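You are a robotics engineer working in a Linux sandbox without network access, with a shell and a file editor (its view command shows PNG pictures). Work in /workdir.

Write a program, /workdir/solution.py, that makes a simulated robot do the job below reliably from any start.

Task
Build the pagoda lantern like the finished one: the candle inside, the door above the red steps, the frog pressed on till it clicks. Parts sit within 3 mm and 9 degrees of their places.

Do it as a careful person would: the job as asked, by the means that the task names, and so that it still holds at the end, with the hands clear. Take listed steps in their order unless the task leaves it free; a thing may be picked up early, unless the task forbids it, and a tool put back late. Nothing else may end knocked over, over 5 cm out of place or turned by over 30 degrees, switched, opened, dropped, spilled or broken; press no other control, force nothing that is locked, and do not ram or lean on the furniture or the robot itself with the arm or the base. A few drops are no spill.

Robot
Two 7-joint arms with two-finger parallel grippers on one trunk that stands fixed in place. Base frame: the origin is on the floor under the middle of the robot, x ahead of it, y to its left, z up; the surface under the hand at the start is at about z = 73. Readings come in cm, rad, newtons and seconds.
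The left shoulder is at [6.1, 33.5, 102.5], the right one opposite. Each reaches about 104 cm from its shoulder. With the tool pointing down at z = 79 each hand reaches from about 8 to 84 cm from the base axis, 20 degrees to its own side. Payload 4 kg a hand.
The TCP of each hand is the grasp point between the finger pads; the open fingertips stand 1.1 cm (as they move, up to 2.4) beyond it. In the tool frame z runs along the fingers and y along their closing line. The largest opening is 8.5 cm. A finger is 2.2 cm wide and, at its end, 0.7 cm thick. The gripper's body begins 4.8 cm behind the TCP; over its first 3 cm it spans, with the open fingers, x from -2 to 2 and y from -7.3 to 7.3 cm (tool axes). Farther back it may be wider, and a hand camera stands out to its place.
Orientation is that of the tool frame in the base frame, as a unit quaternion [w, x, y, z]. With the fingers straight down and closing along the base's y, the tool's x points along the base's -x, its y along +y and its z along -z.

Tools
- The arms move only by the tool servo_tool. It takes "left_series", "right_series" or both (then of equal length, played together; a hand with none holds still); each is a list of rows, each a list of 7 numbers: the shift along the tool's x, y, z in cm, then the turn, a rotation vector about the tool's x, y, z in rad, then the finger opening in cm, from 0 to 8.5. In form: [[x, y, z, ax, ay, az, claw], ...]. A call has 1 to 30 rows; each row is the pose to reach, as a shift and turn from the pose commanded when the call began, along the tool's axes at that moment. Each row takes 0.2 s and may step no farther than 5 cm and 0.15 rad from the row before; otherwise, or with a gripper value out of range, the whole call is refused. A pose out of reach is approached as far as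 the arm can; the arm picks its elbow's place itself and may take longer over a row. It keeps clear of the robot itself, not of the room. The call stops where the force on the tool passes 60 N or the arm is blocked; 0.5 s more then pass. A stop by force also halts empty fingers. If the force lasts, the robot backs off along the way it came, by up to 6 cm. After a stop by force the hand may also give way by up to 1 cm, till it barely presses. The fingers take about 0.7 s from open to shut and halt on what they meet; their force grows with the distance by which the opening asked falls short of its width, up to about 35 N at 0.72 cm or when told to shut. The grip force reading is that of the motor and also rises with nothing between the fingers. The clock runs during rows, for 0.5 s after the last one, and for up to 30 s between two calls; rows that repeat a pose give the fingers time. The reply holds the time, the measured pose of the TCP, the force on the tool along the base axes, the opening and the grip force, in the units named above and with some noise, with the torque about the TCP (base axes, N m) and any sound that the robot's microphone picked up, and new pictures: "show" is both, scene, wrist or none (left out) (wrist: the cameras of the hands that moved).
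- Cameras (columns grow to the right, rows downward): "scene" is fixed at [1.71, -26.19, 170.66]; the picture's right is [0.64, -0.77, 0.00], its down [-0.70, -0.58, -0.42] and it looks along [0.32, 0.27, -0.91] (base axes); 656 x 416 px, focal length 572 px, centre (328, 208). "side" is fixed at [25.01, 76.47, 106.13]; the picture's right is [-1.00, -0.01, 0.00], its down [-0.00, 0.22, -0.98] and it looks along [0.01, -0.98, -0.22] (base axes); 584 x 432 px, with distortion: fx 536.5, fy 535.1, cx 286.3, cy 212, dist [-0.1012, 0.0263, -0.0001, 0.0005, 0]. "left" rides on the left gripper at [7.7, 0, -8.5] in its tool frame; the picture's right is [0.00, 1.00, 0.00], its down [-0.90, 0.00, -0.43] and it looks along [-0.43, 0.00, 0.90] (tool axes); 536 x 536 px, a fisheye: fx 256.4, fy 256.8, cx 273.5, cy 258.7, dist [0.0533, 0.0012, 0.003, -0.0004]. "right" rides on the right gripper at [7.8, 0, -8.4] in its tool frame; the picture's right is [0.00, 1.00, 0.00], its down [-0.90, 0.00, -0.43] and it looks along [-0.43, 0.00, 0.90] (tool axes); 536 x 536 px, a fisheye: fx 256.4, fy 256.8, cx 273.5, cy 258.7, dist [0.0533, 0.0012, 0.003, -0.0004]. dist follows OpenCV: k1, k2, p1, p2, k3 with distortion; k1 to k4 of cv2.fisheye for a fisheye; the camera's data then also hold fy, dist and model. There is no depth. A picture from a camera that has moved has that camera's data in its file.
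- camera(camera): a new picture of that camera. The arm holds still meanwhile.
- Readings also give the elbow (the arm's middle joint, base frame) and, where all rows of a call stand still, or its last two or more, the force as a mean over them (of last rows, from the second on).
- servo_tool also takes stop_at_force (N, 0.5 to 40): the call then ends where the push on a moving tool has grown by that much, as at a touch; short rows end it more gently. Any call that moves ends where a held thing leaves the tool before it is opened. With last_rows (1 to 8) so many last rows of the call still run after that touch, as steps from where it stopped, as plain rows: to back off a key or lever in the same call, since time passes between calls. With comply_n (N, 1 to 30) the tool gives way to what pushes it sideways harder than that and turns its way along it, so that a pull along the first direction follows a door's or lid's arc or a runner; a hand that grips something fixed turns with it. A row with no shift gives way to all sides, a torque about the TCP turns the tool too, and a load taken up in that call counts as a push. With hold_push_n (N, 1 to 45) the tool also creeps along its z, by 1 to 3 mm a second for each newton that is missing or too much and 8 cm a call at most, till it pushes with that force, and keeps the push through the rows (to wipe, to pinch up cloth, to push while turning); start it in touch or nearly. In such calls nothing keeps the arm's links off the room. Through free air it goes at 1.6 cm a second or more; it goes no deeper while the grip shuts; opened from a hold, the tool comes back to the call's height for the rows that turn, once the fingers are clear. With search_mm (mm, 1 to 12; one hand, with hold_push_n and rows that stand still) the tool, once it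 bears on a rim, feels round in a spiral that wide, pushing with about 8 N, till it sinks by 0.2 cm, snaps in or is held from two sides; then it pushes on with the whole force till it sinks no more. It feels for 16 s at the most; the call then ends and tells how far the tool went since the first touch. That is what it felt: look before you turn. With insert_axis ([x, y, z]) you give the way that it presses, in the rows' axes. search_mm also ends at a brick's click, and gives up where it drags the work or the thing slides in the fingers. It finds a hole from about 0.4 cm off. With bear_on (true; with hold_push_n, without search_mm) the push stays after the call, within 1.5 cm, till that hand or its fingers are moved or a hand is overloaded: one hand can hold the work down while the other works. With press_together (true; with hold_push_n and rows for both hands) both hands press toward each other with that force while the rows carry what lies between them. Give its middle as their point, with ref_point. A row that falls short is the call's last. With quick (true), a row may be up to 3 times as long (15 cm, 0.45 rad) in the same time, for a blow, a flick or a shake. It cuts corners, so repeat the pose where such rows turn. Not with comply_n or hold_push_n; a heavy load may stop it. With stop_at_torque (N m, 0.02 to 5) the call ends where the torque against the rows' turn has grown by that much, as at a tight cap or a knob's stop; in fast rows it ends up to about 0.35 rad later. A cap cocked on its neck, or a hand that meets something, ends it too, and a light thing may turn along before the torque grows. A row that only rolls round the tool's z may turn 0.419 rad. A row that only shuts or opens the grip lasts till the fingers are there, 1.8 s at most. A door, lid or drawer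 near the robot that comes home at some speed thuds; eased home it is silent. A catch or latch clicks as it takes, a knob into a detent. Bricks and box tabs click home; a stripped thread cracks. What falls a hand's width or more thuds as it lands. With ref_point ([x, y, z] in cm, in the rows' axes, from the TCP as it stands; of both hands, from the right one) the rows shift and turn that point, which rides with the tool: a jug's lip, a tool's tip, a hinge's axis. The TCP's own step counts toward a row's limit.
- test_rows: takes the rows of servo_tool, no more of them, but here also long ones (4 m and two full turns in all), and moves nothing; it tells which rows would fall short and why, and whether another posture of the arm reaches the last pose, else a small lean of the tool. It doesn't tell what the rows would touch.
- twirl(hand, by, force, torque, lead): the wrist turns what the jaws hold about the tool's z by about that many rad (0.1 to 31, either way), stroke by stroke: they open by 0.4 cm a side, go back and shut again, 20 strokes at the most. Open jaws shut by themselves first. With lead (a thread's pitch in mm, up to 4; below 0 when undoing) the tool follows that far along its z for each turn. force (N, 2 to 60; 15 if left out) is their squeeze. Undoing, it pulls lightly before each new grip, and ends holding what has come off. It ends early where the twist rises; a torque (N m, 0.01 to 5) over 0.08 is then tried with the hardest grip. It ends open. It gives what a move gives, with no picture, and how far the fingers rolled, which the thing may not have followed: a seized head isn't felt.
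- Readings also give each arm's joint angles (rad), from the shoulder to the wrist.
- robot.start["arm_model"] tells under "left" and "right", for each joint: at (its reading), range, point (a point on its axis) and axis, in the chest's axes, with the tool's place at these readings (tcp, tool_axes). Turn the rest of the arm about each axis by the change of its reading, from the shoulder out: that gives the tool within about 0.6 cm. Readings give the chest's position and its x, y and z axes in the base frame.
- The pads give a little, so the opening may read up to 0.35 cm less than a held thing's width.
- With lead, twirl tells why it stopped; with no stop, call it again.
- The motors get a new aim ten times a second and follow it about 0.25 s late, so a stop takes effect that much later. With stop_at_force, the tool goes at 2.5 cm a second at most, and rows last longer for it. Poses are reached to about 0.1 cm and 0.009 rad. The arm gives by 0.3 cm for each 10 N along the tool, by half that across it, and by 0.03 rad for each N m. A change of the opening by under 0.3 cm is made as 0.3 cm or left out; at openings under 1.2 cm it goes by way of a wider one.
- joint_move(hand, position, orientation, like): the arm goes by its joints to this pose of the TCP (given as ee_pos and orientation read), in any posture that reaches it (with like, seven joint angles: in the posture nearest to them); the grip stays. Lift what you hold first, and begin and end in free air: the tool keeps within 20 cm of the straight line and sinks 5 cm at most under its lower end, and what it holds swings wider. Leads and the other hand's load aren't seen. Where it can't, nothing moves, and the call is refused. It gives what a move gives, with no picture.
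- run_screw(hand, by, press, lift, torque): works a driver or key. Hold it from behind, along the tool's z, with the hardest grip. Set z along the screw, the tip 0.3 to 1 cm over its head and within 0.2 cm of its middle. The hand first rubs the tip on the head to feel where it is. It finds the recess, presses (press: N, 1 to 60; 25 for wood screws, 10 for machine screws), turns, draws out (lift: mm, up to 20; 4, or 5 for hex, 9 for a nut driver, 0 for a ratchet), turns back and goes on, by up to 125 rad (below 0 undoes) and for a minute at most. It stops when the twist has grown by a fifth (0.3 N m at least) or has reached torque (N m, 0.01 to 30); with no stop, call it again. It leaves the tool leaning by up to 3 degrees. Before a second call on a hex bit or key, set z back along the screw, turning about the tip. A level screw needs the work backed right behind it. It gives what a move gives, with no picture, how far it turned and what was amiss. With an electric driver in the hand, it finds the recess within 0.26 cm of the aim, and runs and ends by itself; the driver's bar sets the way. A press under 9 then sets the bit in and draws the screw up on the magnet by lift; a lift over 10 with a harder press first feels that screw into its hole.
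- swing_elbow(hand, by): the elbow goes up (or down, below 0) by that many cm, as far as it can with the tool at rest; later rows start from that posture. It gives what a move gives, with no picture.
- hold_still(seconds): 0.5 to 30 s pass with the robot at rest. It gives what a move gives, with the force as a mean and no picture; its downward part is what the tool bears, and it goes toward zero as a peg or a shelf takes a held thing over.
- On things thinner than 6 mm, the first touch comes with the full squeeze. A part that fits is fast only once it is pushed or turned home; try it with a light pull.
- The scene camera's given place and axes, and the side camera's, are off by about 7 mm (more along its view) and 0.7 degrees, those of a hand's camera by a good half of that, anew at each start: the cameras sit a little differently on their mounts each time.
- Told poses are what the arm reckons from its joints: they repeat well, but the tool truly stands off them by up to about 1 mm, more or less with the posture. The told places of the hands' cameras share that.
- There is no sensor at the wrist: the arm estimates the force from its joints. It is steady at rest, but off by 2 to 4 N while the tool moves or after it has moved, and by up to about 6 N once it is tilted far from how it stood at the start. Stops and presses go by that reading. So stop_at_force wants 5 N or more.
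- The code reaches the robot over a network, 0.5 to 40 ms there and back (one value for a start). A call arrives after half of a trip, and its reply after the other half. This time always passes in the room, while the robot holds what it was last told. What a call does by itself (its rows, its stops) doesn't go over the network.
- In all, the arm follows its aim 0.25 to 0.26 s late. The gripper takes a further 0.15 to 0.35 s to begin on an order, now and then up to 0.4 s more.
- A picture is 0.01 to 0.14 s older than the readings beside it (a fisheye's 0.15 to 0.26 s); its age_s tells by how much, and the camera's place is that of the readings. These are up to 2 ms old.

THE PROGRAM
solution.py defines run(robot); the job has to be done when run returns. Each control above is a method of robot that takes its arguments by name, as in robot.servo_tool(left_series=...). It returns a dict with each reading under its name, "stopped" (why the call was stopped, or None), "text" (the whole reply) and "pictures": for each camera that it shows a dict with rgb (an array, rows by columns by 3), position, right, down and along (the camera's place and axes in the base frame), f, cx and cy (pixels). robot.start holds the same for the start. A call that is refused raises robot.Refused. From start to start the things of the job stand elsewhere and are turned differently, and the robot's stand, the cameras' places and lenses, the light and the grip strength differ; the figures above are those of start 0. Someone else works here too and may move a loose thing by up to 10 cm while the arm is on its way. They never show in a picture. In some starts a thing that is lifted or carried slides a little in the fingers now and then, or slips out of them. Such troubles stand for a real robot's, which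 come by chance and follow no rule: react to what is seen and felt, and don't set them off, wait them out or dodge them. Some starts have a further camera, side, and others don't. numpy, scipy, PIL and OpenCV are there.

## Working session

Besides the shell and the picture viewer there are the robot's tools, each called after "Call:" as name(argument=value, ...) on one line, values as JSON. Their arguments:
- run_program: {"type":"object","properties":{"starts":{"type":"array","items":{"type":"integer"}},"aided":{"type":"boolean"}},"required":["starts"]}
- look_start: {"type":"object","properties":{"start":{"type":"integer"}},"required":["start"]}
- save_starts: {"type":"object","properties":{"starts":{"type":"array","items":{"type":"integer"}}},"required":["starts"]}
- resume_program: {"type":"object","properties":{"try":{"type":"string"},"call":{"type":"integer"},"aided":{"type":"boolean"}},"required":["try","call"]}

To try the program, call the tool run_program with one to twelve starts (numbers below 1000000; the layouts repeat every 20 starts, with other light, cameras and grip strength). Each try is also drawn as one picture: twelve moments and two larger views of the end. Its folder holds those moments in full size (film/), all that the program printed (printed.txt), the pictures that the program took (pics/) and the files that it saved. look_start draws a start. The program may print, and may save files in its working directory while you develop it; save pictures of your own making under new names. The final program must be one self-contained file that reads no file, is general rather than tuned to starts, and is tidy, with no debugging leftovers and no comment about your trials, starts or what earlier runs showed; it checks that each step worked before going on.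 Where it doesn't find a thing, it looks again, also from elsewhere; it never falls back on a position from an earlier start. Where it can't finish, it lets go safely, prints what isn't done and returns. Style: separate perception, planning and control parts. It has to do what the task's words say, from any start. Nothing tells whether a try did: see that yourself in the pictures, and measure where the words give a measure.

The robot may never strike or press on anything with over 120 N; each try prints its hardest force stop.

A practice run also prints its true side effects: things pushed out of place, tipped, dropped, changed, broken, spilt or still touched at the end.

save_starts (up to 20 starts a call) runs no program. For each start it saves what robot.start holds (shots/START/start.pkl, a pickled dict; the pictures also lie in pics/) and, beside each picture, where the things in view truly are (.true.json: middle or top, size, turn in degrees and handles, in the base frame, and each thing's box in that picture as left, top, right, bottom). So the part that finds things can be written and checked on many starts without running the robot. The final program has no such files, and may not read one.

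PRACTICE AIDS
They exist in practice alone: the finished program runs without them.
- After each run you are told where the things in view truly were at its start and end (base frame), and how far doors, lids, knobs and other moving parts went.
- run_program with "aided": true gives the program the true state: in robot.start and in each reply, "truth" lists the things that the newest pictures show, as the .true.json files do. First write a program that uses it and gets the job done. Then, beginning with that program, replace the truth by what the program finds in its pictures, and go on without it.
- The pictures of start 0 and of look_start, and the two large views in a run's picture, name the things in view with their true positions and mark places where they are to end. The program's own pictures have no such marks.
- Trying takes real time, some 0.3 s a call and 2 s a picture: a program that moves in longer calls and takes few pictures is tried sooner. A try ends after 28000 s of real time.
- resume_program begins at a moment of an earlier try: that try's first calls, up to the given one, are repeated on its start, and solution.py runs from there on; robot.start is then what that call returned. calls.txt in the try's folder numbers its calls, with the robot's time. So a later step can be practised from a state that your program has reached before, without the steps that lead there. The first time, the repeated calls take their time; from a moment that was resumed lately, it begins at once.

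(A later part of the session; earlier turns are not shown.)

View /workdir/pics/m.png

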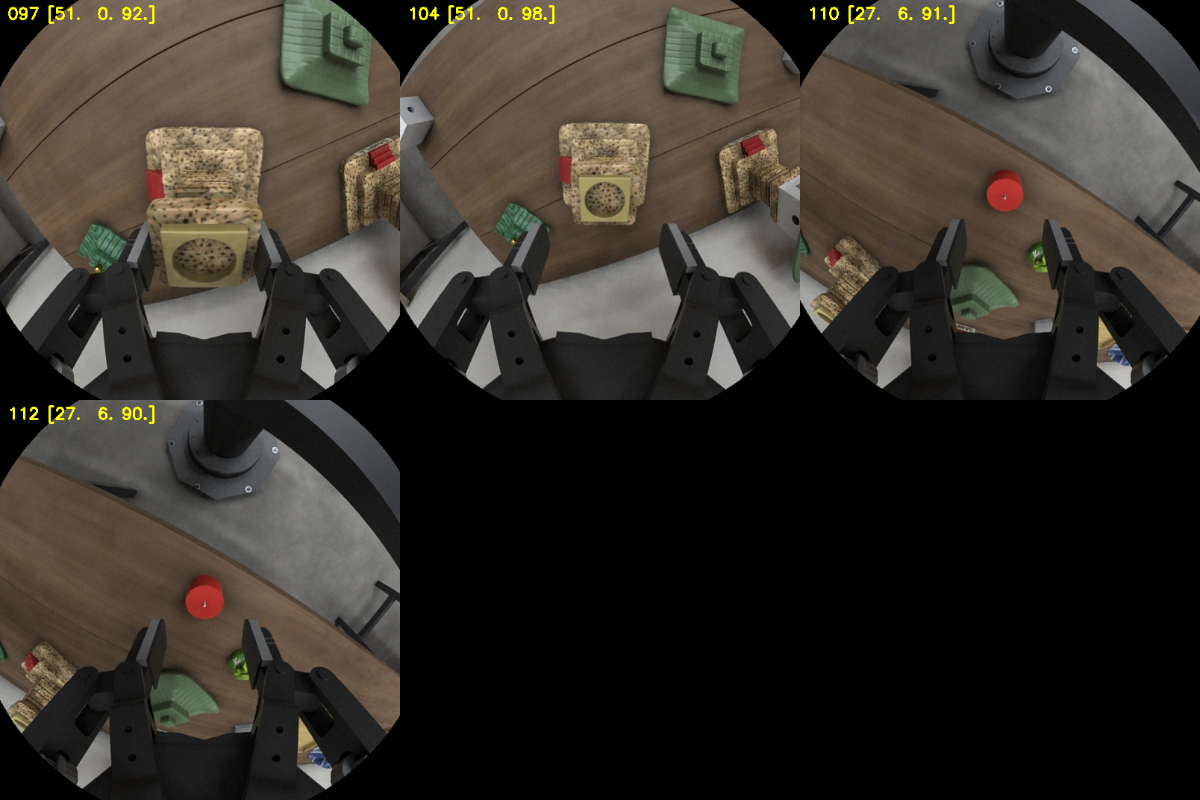

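Call:
run_program(starts=[421,422,423,424,425,426,427,428,429,430])

```text
start 421: the program ran to its end; ended at 489 s after 284 calls; force stops 0; side effects: none; picture: runs/027_start421/film.png
truly, at the start (base frame, cm): lantern plinth middle [63.7, -3.7, 74.8], turned -18.0 degrees; lantern column middle [42.6, -0.7, 75.7], turned -105.0 degrees; lantern floor middle [36.9, 9.7, 74.5], turned -132.0 degrees; red candle middle [36.0, -29.4, 74.2], turned -27.0 degrees; lantern chamber middle [38.9, -12.7, 76.2], turned 5.0 degrees; large lantern roof middle [51.1, 15.0, 75.3], turned -89.0 degrees; upper lantern storey middle [36.6, 17.6, 75.0], turned -103.0 degrees; small lantern roof middle [48.3, -21.0, 75.1], turned -80.0 degrees; frog finial middle [41.7, 23.1, 74.6], turned -95.0 degrees; finished pagoda lantern middle [67.7, 12.0, 86.9], turned -90.0 degrees; bamboo tray middle [50.0, 39.5, 73.9], turned -90.0 degrees
truly, at the end (base frame, cm): lantern plinth middle [63.7, -3.7, 74.9], turned -18.0 degrees; lantern column middle [63.8, -3.6, 78.3], turned -108.0 degrees; lantern floor middle [63.8, -3.6, 81.5], turned -108.0 degrees; red candle middle [63.7, -3.6, 83.5], turned -15.0 degrees; lantern chamber middle [63.8, -3.6, 85.5], turned -18.0 degrees; large lantern roof middle [63.7, -3.6, 90.0], turned -107.0 degrees; upper lantern storey middle [63.7, -3.6, 93.3], turned -107.0 degrees; small lantern roof middle [63.7, -3.6, 96.3], turned -107.0 degrees; frog finial middle [63.7, -3.6, 99.1], turned -15.0 degrees; bamboo tray middle [50.0, 39.5, 73.9], turned -90.0 degrees
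The column is in place.
The floor is in place.
The candle is in place.
The chamber is in place.
The large roof is in place.
The storey is in place.
The small roof is in place.
The frog is in place.
The frog has clicked.
The lantern is finished.

start 422: the program ran to its end; ended at 428 s after 270 calls; force stops 0; side effects: none; picture: runs/027_start422/film.png
truly, at the start (base frame, cm): lantern plinth middle [58.5, -3.5, 74.8], turned -35.0 degrees; lantern column middle [52.4, 9.3, 75.7], turned -62.0 degrees; lantern floor middle [39.6, -9.4, 74.5], turned 149.0 degrees; red candle middle [28.8, 11.9, 74.2], turned 99.0 degrees; lantern chamber middle [41.3, 0.3, 76.2], turned 15.0 degrees; large lantern roof middle [42.8, 23.4, 75.3], turned -95.0 degrees; upper lantern storey middle [31.1, 26.0, 75.0], turned -16.0 degrees; small lantern roof middle [49.7, -19.0, 75.1], turned -89.0 degrees; frog finial middle [62.8, -17.6, 74.6], turned -85.0 degrees; finished pagoda lantern middle [62.7, 17.0, 86.9], turned -90.0 degrees; bamboo tray middle [45.0, 44.5, 73.9], turned -90.0 degrees
truly, at the end (base frame, cm): lantern plinth middle [58.5, -3.5, 74.9], turned -35.0 degrees; lantern column middle [58.6, -3.5, 78.3], turned -126.0 degrees; lantern floor middle [58.5, -3.5, 81.5], turned 145.0 degrees; red candle middle [58.5, -3.4, 83.5], turned 93.0 degrees; lantern chamber middle [58.5, -3.4, 85.5], turned -35.0 degrees; large lantern roof middle [58.6, -3.4, 90.0], turned -125.0 degrees; upper lantern storey middle [58.6, -3.4, 93.3], turned -35.0 degrees; small lantern roof middle [58.5, -3.4, 96.3], turned -125.0 degrees; frog finial middle [58.5, -3.4, 99.1], turned -33.0 degrees; bamboo tray middle [45.0, 44.5, 73.9], turned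 -90.0 degrees
The column is in place.
The floor is in place.
The candle is in place.
The chamber is in place.
The large roof is in place.
The storey is in place.
The small roof is in place.
The frog is in place.
The frog has clicked.
The lantern is finished.

start 423: the program ran to its end; ended at 375 s after 248 calls; force stops 0; side effects: none; picture: runs/027_start423/film.png
truly, at the start (base frame, cm): lantern plinth middle [42.3, -8.9, 74.8], turned -55.0 degrees; lantern column middle [61.1, -3.1, 75.7], turned 124.0 degrees; lantern floor middle [47.0, 6.3, 74.5], turned -126.0 degrees; red candle middle [65.6, -27.9, 74.2], turned 115.0 degrees; lantern chamber middle [30.6, -26.1, 76.2], turned 85.0 degrees; large lantern roof middle [48.1, 19.7, 75.3], turned -68.0 degrees; upper lantern storey middle [30.4, -1.3, 75.0], turned 49.0 degrees; small lantern roof middle [44.2, -23.0, 75.1], turned -82.0 degrees; frog finial middle [35.5, 24.7, 74.6], turned -177.0 degrees; finished pagoda lantern middle [62.7, 12.0, 86.9], turned -90.0 degrees; bamboo tray middle [45.0, 39.5, 73.9], turned -90.0 degrees
truly, at the end (base frame, cm): lantern plinth middle [42.3, -8.9, 74.9], turned -55.0 degrees; lantern column middle [42.4, -8.9, 78.3], turned 125.0 degrees; lantern floor middle [42.4, -8.9, 81.5], turned -144.0 degrees; red candle middle [42.3, -8.9, 83.5], turned 120.0 degrees; lantern chamber middle [42.4, -8.8, 85.5], turned -55.0 degrees; large lantern roof middle [42.5, -8.8, 90.0], turned -55.0 degrees; upper lantern storey middle [42.5, -8.8, 93.3], turned 35.0 degrees; small lantern roof middle [42.5, -8.9, 96.3], turned -55.0 degrees; frog finial middle [42.5, -8.9, 99.1], turned -55.0 degrees; bamboo tray middle [45.0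, 39.5, 73.9], turned -90.0 degrees
The column is in place.
The floor is in place.
The candle is in place.
The chamber is in place.
The large roof is in place.
The storey is in place.
The small roof is in place.
The frog is in place.
The frog has clicked.
The lantern is finished.

start 424: the program ran to its end; ended at 399 s after 245 calls; force stops 0; side effects: none; picture: runs/027_start424/film.png
truly, at the start (base frame, cm): lantern plinth middle [56.4, -3.1, 74.8], turned 2.0 degrees; lantern column middle [49.3, -18.9, 75.7], turned 118.0 degrees; lantern floor middle [34.9, -0.9, 74.5], turned 21.0 degrees; red candle middle [38.4, -28.1, 74.2], turned 96.0 degrees; lantern chamber middle [62.2, -18.8, 76.2], turned -132.0 degrees; large lantern roof middle [49.0, 15.6, 75.3], turned -79.0 degrees; upper lantern storey middle [35.9, 9.0, 75.0], turned -9.0 degrees; small lantern roof middle [52.4, -28.7, 75.1], turned -84.0 degrees; frog finial middle [39.3, -20.8, 74.6], turned 136.0 degrees; finished pagoda lantern middle [62.7, 12.0, 86.9], turned -90.0 degrees; bamboo tray middle [45.0, 39.5, 73.9], turned -90.0 degrees
truly, at the end (base frame, cm): lantern plinth middle [56.5, -3.1, 74.9], turned 2.0 degrees; lantern column middle [56.5, -3.1, 78.3], turned 92.0 degrees; lantern floor middle [56.5, -3.0, 81.5], turned 3.0 degrees; red candle middle [56.5, -3.0, 83.5], turned 98.0 degrees; lantern chamber middle [56.5, -3.0, 85.5], turned 3.0 degrees; large lantern roof middle [56.5, -3.1, 90.0], turned -87.0 degrees; upper lantern storey middle [56.5, -3.0, 93.3], turned 3.0 degrees; small lantern roof middle [56.5, -3.1, 96.3], turned -87.0 degrees; frog finial middle [56.5, -3.1, 99.1], turned 4.0 degrees; bamboo tray middle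 [45.0, 39.5, 73.9], turned -90.0 degrees
The column is in place.
The floor is in place.
The candle is in place.
The chamber is in place.
The large roof is in place.
The storey is in place.
The small roof is in place.
The frog is in place.
The frog has clicked.
The lantern is finished.

start 425: the program ran to its end; ended at 438 s after 281 calls; force stops 0; side effects: none; picture: runs/027_start425/film.png
truly, at the start (base frame, cm): lantern plinth middle [54.8, 5.8, 74.8], turned 28.0 degrees; lantern column middle [39.3, 12.0, 75.7], turned -108.0 degrees; lantern floor middle [25.4, 21.6, 74.5], turned -140.0 degrees; red candle middle [26.4, -20.0, 74.2], turned 118.0 degrees; lantern chamber middle [31.6, -12.1, 76.2], turned -148.0 degrees; large lantern roof middle [44.5, 22.9, 75.3], turned -101.0 degrees; upper lantern storey middle [26.3, 1.9, 75.0], turned -139.0 degrees; small lantern roof middle [54.1, -16.4, 75.1], turned -124.0 degrees; frog finial middle [36.5, 2.4, 74.6], turned 35.0 degrees; finished pagoda lantern middle [57.7, 22.0, 86.9], turned -90.0 degrees; bamboo tray middle [40.0, 49.5, 73.9], turned -90.0 degrees
truly, at the end (base frame, cm): lantern plinth middle [54.8, 5.8, 74.9], turned 28.0 degrees; lantern column middle [54.9, 5.9, 78.3], turned -152.0 degrees; lantern floor middle [54.9, 5.9, 81.5], turned -152.0 degrees; red candle middle [54.9, 5.9, 83.5], turned 145.0 degrees; lantern chamber middle [55.0, 5.9, 85.5], turned 28.0 degrees; large lantern roof middle [55.0, 5.9, 90.0], turned -62.0 degrees; upper lantern storey middle [55.0, 5.9, 93.3], turned -152.0 degrees; small lantern roof middle [55.0, 5.9, 96.3], turned -152.0 degrees; frog finial middle [55.0, 5.9, 99.1], turned 27.0 degrees; bamboo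 tray middle [40.0, 49.5, 73.9], turned -90.0 degrees
The column is in place.
Setback: the floor is no longer in its place
The floor is in place.
The candle is in place.
The chamber is in place.
The large roof is in place.
The storey is in place.
The small roof is in place.
The frog is in place.
The frog has clicked.
The lantern is finished.

start 426: the program ran to its end; ended at 429 s after 258 calls; force stops 0; side effects: none; picture: runs/027_start426/film.png
truly, at the start (base frame, cm): lantern plinth middle [51.8, -11.0, 74.8], turned 14.0 degrees; lantern column middle [36.2, -15.5, 75.7], turned -53.0 degrees; lantern floor middle [39.5, -5.0, 74.5], turned 83.0 degrees; red candle middle [30.0, -7.7, 74.2], turned -162.0 degrees; lantern chamber middle [26.7, -21.5, 76.2], turned -7.0 degrees; large lantern roof middle [36.6, 11.4, 75.3], turned -97.0 degrees; upper lantern storey middle [25.0, 13.6, 75.0], turned -119.0 degrees; small lantern roof middle [37.7, -26.4, 75.1], turned -72.0 degrees; frog finial middle [24.4, -2.9, 74.6], turned 7.0 degrees; finished pagoda lantern middle [57.7, 12.0, 86.9], turned -90.0 degrees; bamboo tray middle [40.0, 39.5, 73.9], turned -90.0 degrees
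truly, at the end (base frame, cm): lantern plinth middle [51.8, -11.0, 74.9], turned 14.0 degrees; lantern column middle [51.8, -10.9, 78.3], turned -76.0 degrees; lantern floor middle [51.7, -10.9, 81.5], turned 104.0 degrees; red candle middle [51.7, -10.8, 83.5], turned -148.0 degrees; lantern chamber middle [51.7, -10.9, 85.5], turned 14.0 degrees; large lantern roof middle [51.8, -10.8, 90.0], turned -76.0 degrees; upper lantern storey middle [51.7, -10.8, 93.3], turned -76.0 degrees; small lantern roof middle [51.7, -10.8, 96.3], turned -76.0 degrees; frog finial middle [51.7, -10.8, 99.1], turned 13.0 degrees; bamboo tray middle [40.0, 39.5, 73.9], turned -90.0 degrees
The column is in place.
The floor is in place.
The candle is in place.
The chamber is in place.
The large roof is in place.
The storey is in place.
The small roof is in place.
The frog is in place.
The frog has clicked.
The lantern is finished.

start 427: the program ran to its end; ended at 372 s after 244 calls; force stops 0; side effects: none; picture: runs/027_start427/film.png
truly, at the start (base frame, cm): lantern plinth middle [56.1, -4.2, 74.8], turned -41.0 degrees; lantern column middle [67.9, -11.5, 75.7], turned 78.0 degrees; lantern floor middle [41.4, 11.8, 74.5], turned 117.0 degrees; red candle middle [39.7, -12.3, 74.2], turned -51.0 degrees; lantern chamber middle [37.6, -4.2, 76.2], turned -35.0 degrees; large lantern roof middle [53.8, 14.0, 75.3], turned -96.0 degrees; upper lantern storey middle [63.3, 22.6, 75.0], turned 30.0 degrees; small lantern roof middle [48.1, -28.0, 75.1], turned -93.0 degrees; frog finial middle [36.6, -21.8, 74.6], turned 61.0 degrees; finished pagoda lantern middle [67.7, 12.0, 86.9], turned -90.0 degrees; bamboo tray middle [50.0, 39.5,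 73.9], turned -90.0 degrees
truly, at the end (base frame, cm): lantern plinth middle [56.1, -4.2, 74.9], turned -41.0 degrees; lantern column middle [56.2, -4.1, 78.3], turned 48.0 degrees; lantern floor middle [56.2, -4.1, 81.5], turned 139.0 degrees; red candle middle [56.2, -4.1, 83.5], turned -62.0 degrees; lantern chamber middle [56.2, -4.1, 85.5], turned -41.0 degrees; large lantern roof middle [56.2, -4.1, 90.0], turned -131.0 degrees; upper lantern storey middle [56.1, -4.1, 93.3], turned 49.0 degrees; small lantern roof middle [56.1, -4.2, 96.3], turned -131.0 degrees; frog finial middle [56.1, -4.2, 99.1], turned -41.0 degrees; bamboo tray middle [50.0, 39.5, 73.9], turned -90.0 degrees
The column is in place.
The floor is in place.
The candle is in place.
The chamber is in place.
The large roof is in place.
The storey is in place.
The small roof is in place.
The frog is in place.
The frog has clicked.
The lantern is finished.

start 428: the program ran to its end; ended at 536 s after 322 calls; force stops 0; side effects: none; picture: runs/027_start428/film.png
truly, at the start (base frame, cm): lantern plinth middle [64.5, 3.0, 74.8], turned -14.0 degrees; lantern column middle [44.0, 1.1, 75.7], turned 177.0 degrees; lantern floor middle [50.5, 9.3, 74.5], turned -78.0 degrees; red candle middle [55.2, -9.6, 74.2], turned 74.0 degrees; lantern chamber middle [48.3, -10.5, 76.2], turned 69.0 degrees; large lantern roof middle [59.3, 24.9, 75.3], turned -99.0 degrees; upper lantern storey middle [39.6, 25.6, 75.0], turned 32.0 degrees; small lantern roof middle [54.3, -21.8, 75.1], turned -73.0 degrees; frog finial middle [44.2, 16.6, 74.6], turned -105.0 degrees; bamboo tray middle [55.0, 44.5, 73.9], turned -90.0 degrees; finished pagoda lantern middle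 [72.7, 17.0, 86.9], turned -90.0 degrees
truly, at the end (base frame, cm): lantern plinth middle [64.5, 3.0, 74.9], turned -14.0 degrees; lantern column middle [64.5, 3.1, 78.3], turned 166.0 degrees; lantern floor middle [64.5, 3.0, 81.5], turned -104.0 degrees; red candle middle [64.5, 3.1, 83.5], turned 60.0 degrees; lantern chamber middle [64.5, 3.0, 85.5], turned -14.0 degrees; large lantern roof middle [64.5, 3.0, 90.0], turned -104.0 degrees; upper lantern storey middle [64.5, 3.0, 93.3], turned -14.0 degrees; small lantern roof middle [64.5, 2.9, 96.3], turned -104.0 degrees; frog finial middle [64.5, 2.9, 99.1], turned -12.0 degrees; bamboo tray middle [55.0, 44.5, 73.9], turned -90.0 degrees
The column is in place.
The floor is in place.
The candle is in place.
The chamber is in place.
The large roof is in place.
The storey is in place.
The small roof is in place.
Setback: stopped in row 5 (right hand): the held thing left the tool; the commanded pose is now the measured one
The frog is in place.
The frog has clicked.
The lantern is finished.

start 429: the program ran to its end; ended at 446 s after 263 calls; force stops 0; side effects: none; picture: runs/027_start429/film.png
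truly, at the start (base frame, cm): lantern plinth middle [59.6, -16.8, 74.8], turned 104.0 degrees; lantern column middle [69.7, -30.5, 75.7], turned 119.0 degrees; lantern floor middle [42.6, -4.7, 74.5], turned -94.0 degrees; red candle middle [34.4, -2.3, 74.2], turned -156.0 degrees; lantern chamber middle [40.2, -34.8, 76.2], turned -166.0 degrees; large lantern roof middle [52.1, 7.2, 75.3], turned -97.0 degrees; upper lantern storey middle [36.5, 18.1, 75.0], turned 152.0 degrees; small lantern roof middle [49.8, -32.4, 75.1], turned -109.0 degrees; frog finial middle [38.8, -14.9, 74.6], turned -140.0 degrees; finished pagoda lantern middle [67.7, 7.0, 86.9], turned -90.0 degrees; bamboo tray middle [50.0, 34.5, 73.9], turned -90.0 degrees
truly, at the end (base frame, cm): lantern plinth middle [59.6, -16.8, 74.9], turned 104.0 degrees; lantern column middle [59.5, -16.8, 78.3], turned 104.0 degrees; lantern floor middle [59.4, -16.8, 81.5], turned -76.0 degrees; red candle middle [59.4, -16.8, 83.5], turned -141.0 degrees; lantern chamber middle [59.5, -16.8, 85.5], turned 104.0 degrees; large lantern roof middle [59.5, -16.8, 90.0], turned -76.0 degrees; upper lantern storey middle [59.4, -16.8, 93.3], turned -166.0 degrees; small lantern roof middle [59.4, -16.8, 96.3], turned -76.0 degrees; frog finial middle [59.4, -16.8, 99.1], turned 101.0 degrees; bamboo tray middle [50.0, 34.5, 73.9], turned -90.0 degrees
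The column is in place.
The floor is in place.
The candle is in place.
The chamber is in place.
The large roof is in place.
The storey is in place.
The small roof is in place.
The frog is in place.
The frog has clicked.
The lantern is finished.

start 430: the program ran to its end; ended at 453 s after 284 calls; force stops 0; side effects: none; picture: runs/027_start430/film.png
truly, at the start (base frame, cm): lantern plinth middle [62.9, -7.7, 74.8], turned -30.0 degrees; lantern column middle [49.8, 6.3, 75.7], turned -114.0 degrees; lantern floor middle [48.5, 16.5, 74.5], turned -163.0 degrees; red candle middle [40.0, -8.9, 74.2], turned -31.0 degrees; lantern chamber middle [56.3, -23.0, 76.2], turned 178.0 degrees; large lantern roof middle [60.1, 11.7, 75.3], turned -86.0 degrees; upper lantern storey middle [47.5, -7.9, 75.0], turned -104.0 degrees; small lantern roof middle [56.9, -32.5, 75.1], turned -110.0 degrees; frog finial middle [46.1, -23.3, 74.6], turned 65.0 degrees; finished pagoda lantern middle [72.7, 7.0, 86.9], turned -90.0 degrees; bamboo tray middle [55.0, 34.5, 73.9], turned -90.0 degrees
truly, at the end (base frame, cm): lantern plinth middle [62.9, -7.6, 74.9], turned -30.0 degrees; lantern column middle [62.9, -7.5, 78.3], turned -120.0 degrees; lantern floor middle [62.9, -7.5, 81.5], turned 150.0 degrees; red candle middle [62.8, -7.5, 83.5], turned -32.0 degrees; lantern chamber middle [62.9, -7.5, 85.5], turned -30.0 degrees; large lantern roof middle [62.9, -7.6, 90.0], turned -120.0 degrees; upper lantern storey middle [62.9, -7.6, 93.3], turned -120.0 degrees; small lantern roof middle [62.8, -7.6, 96.3], turned -120.0 degrees; frog finial middle [62.8, -7.6, 99.1], turned -32.0 degrees
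Setback: things round the column are no longer in their places
The column is in place.
The floor is in place.
The candle is in place.
The chamber is in place.
The large roof is in place.
The storey is in place.
The small roof is in place.
The frog is in place.
The frog has clicked.
The lantern is finished.
```

```bash
cd /workdir && cmp solution.py runs/027_start430/solution.py && cmp solution.py runs/026_start411/solution.py && echo same && grep -n "^import\|^from" solution.py && grep -c "Setback:" runs/02[67]*/printed.txt | grep -v ":0"
```

```text
same
6:import itertools
7:from contextlib import suppress
8:from dataclasses import dataclass
9:from functools import cache, cached_property, partial
11:import cv2
12:import numpy as np
13:from scipy import ndimage
14:from scipy.optimize import least_squares
15:from scipy.spatial import ConvexHull
16:from scipy.spatial.transform import Rotation
runs/026_start411/printed.txt:1
runs/026_start412/printed.txt:1
runs/027_start425/printed.txt:1
runs/027_start428/printed.txt:1
runs/027_start430/printed.txt:1
```

View /workdir/runs/027_start428/film.png

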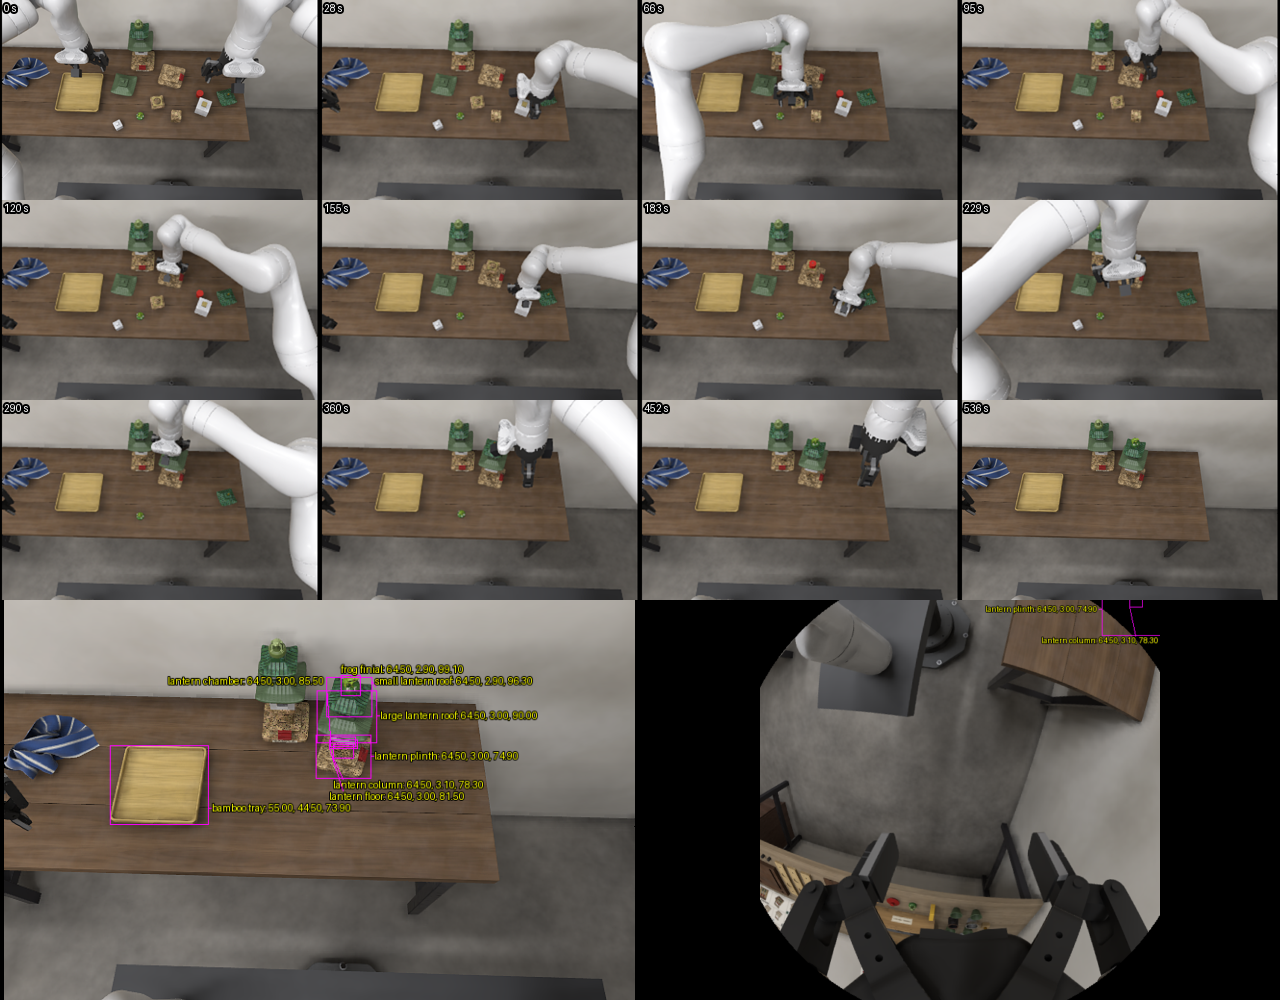

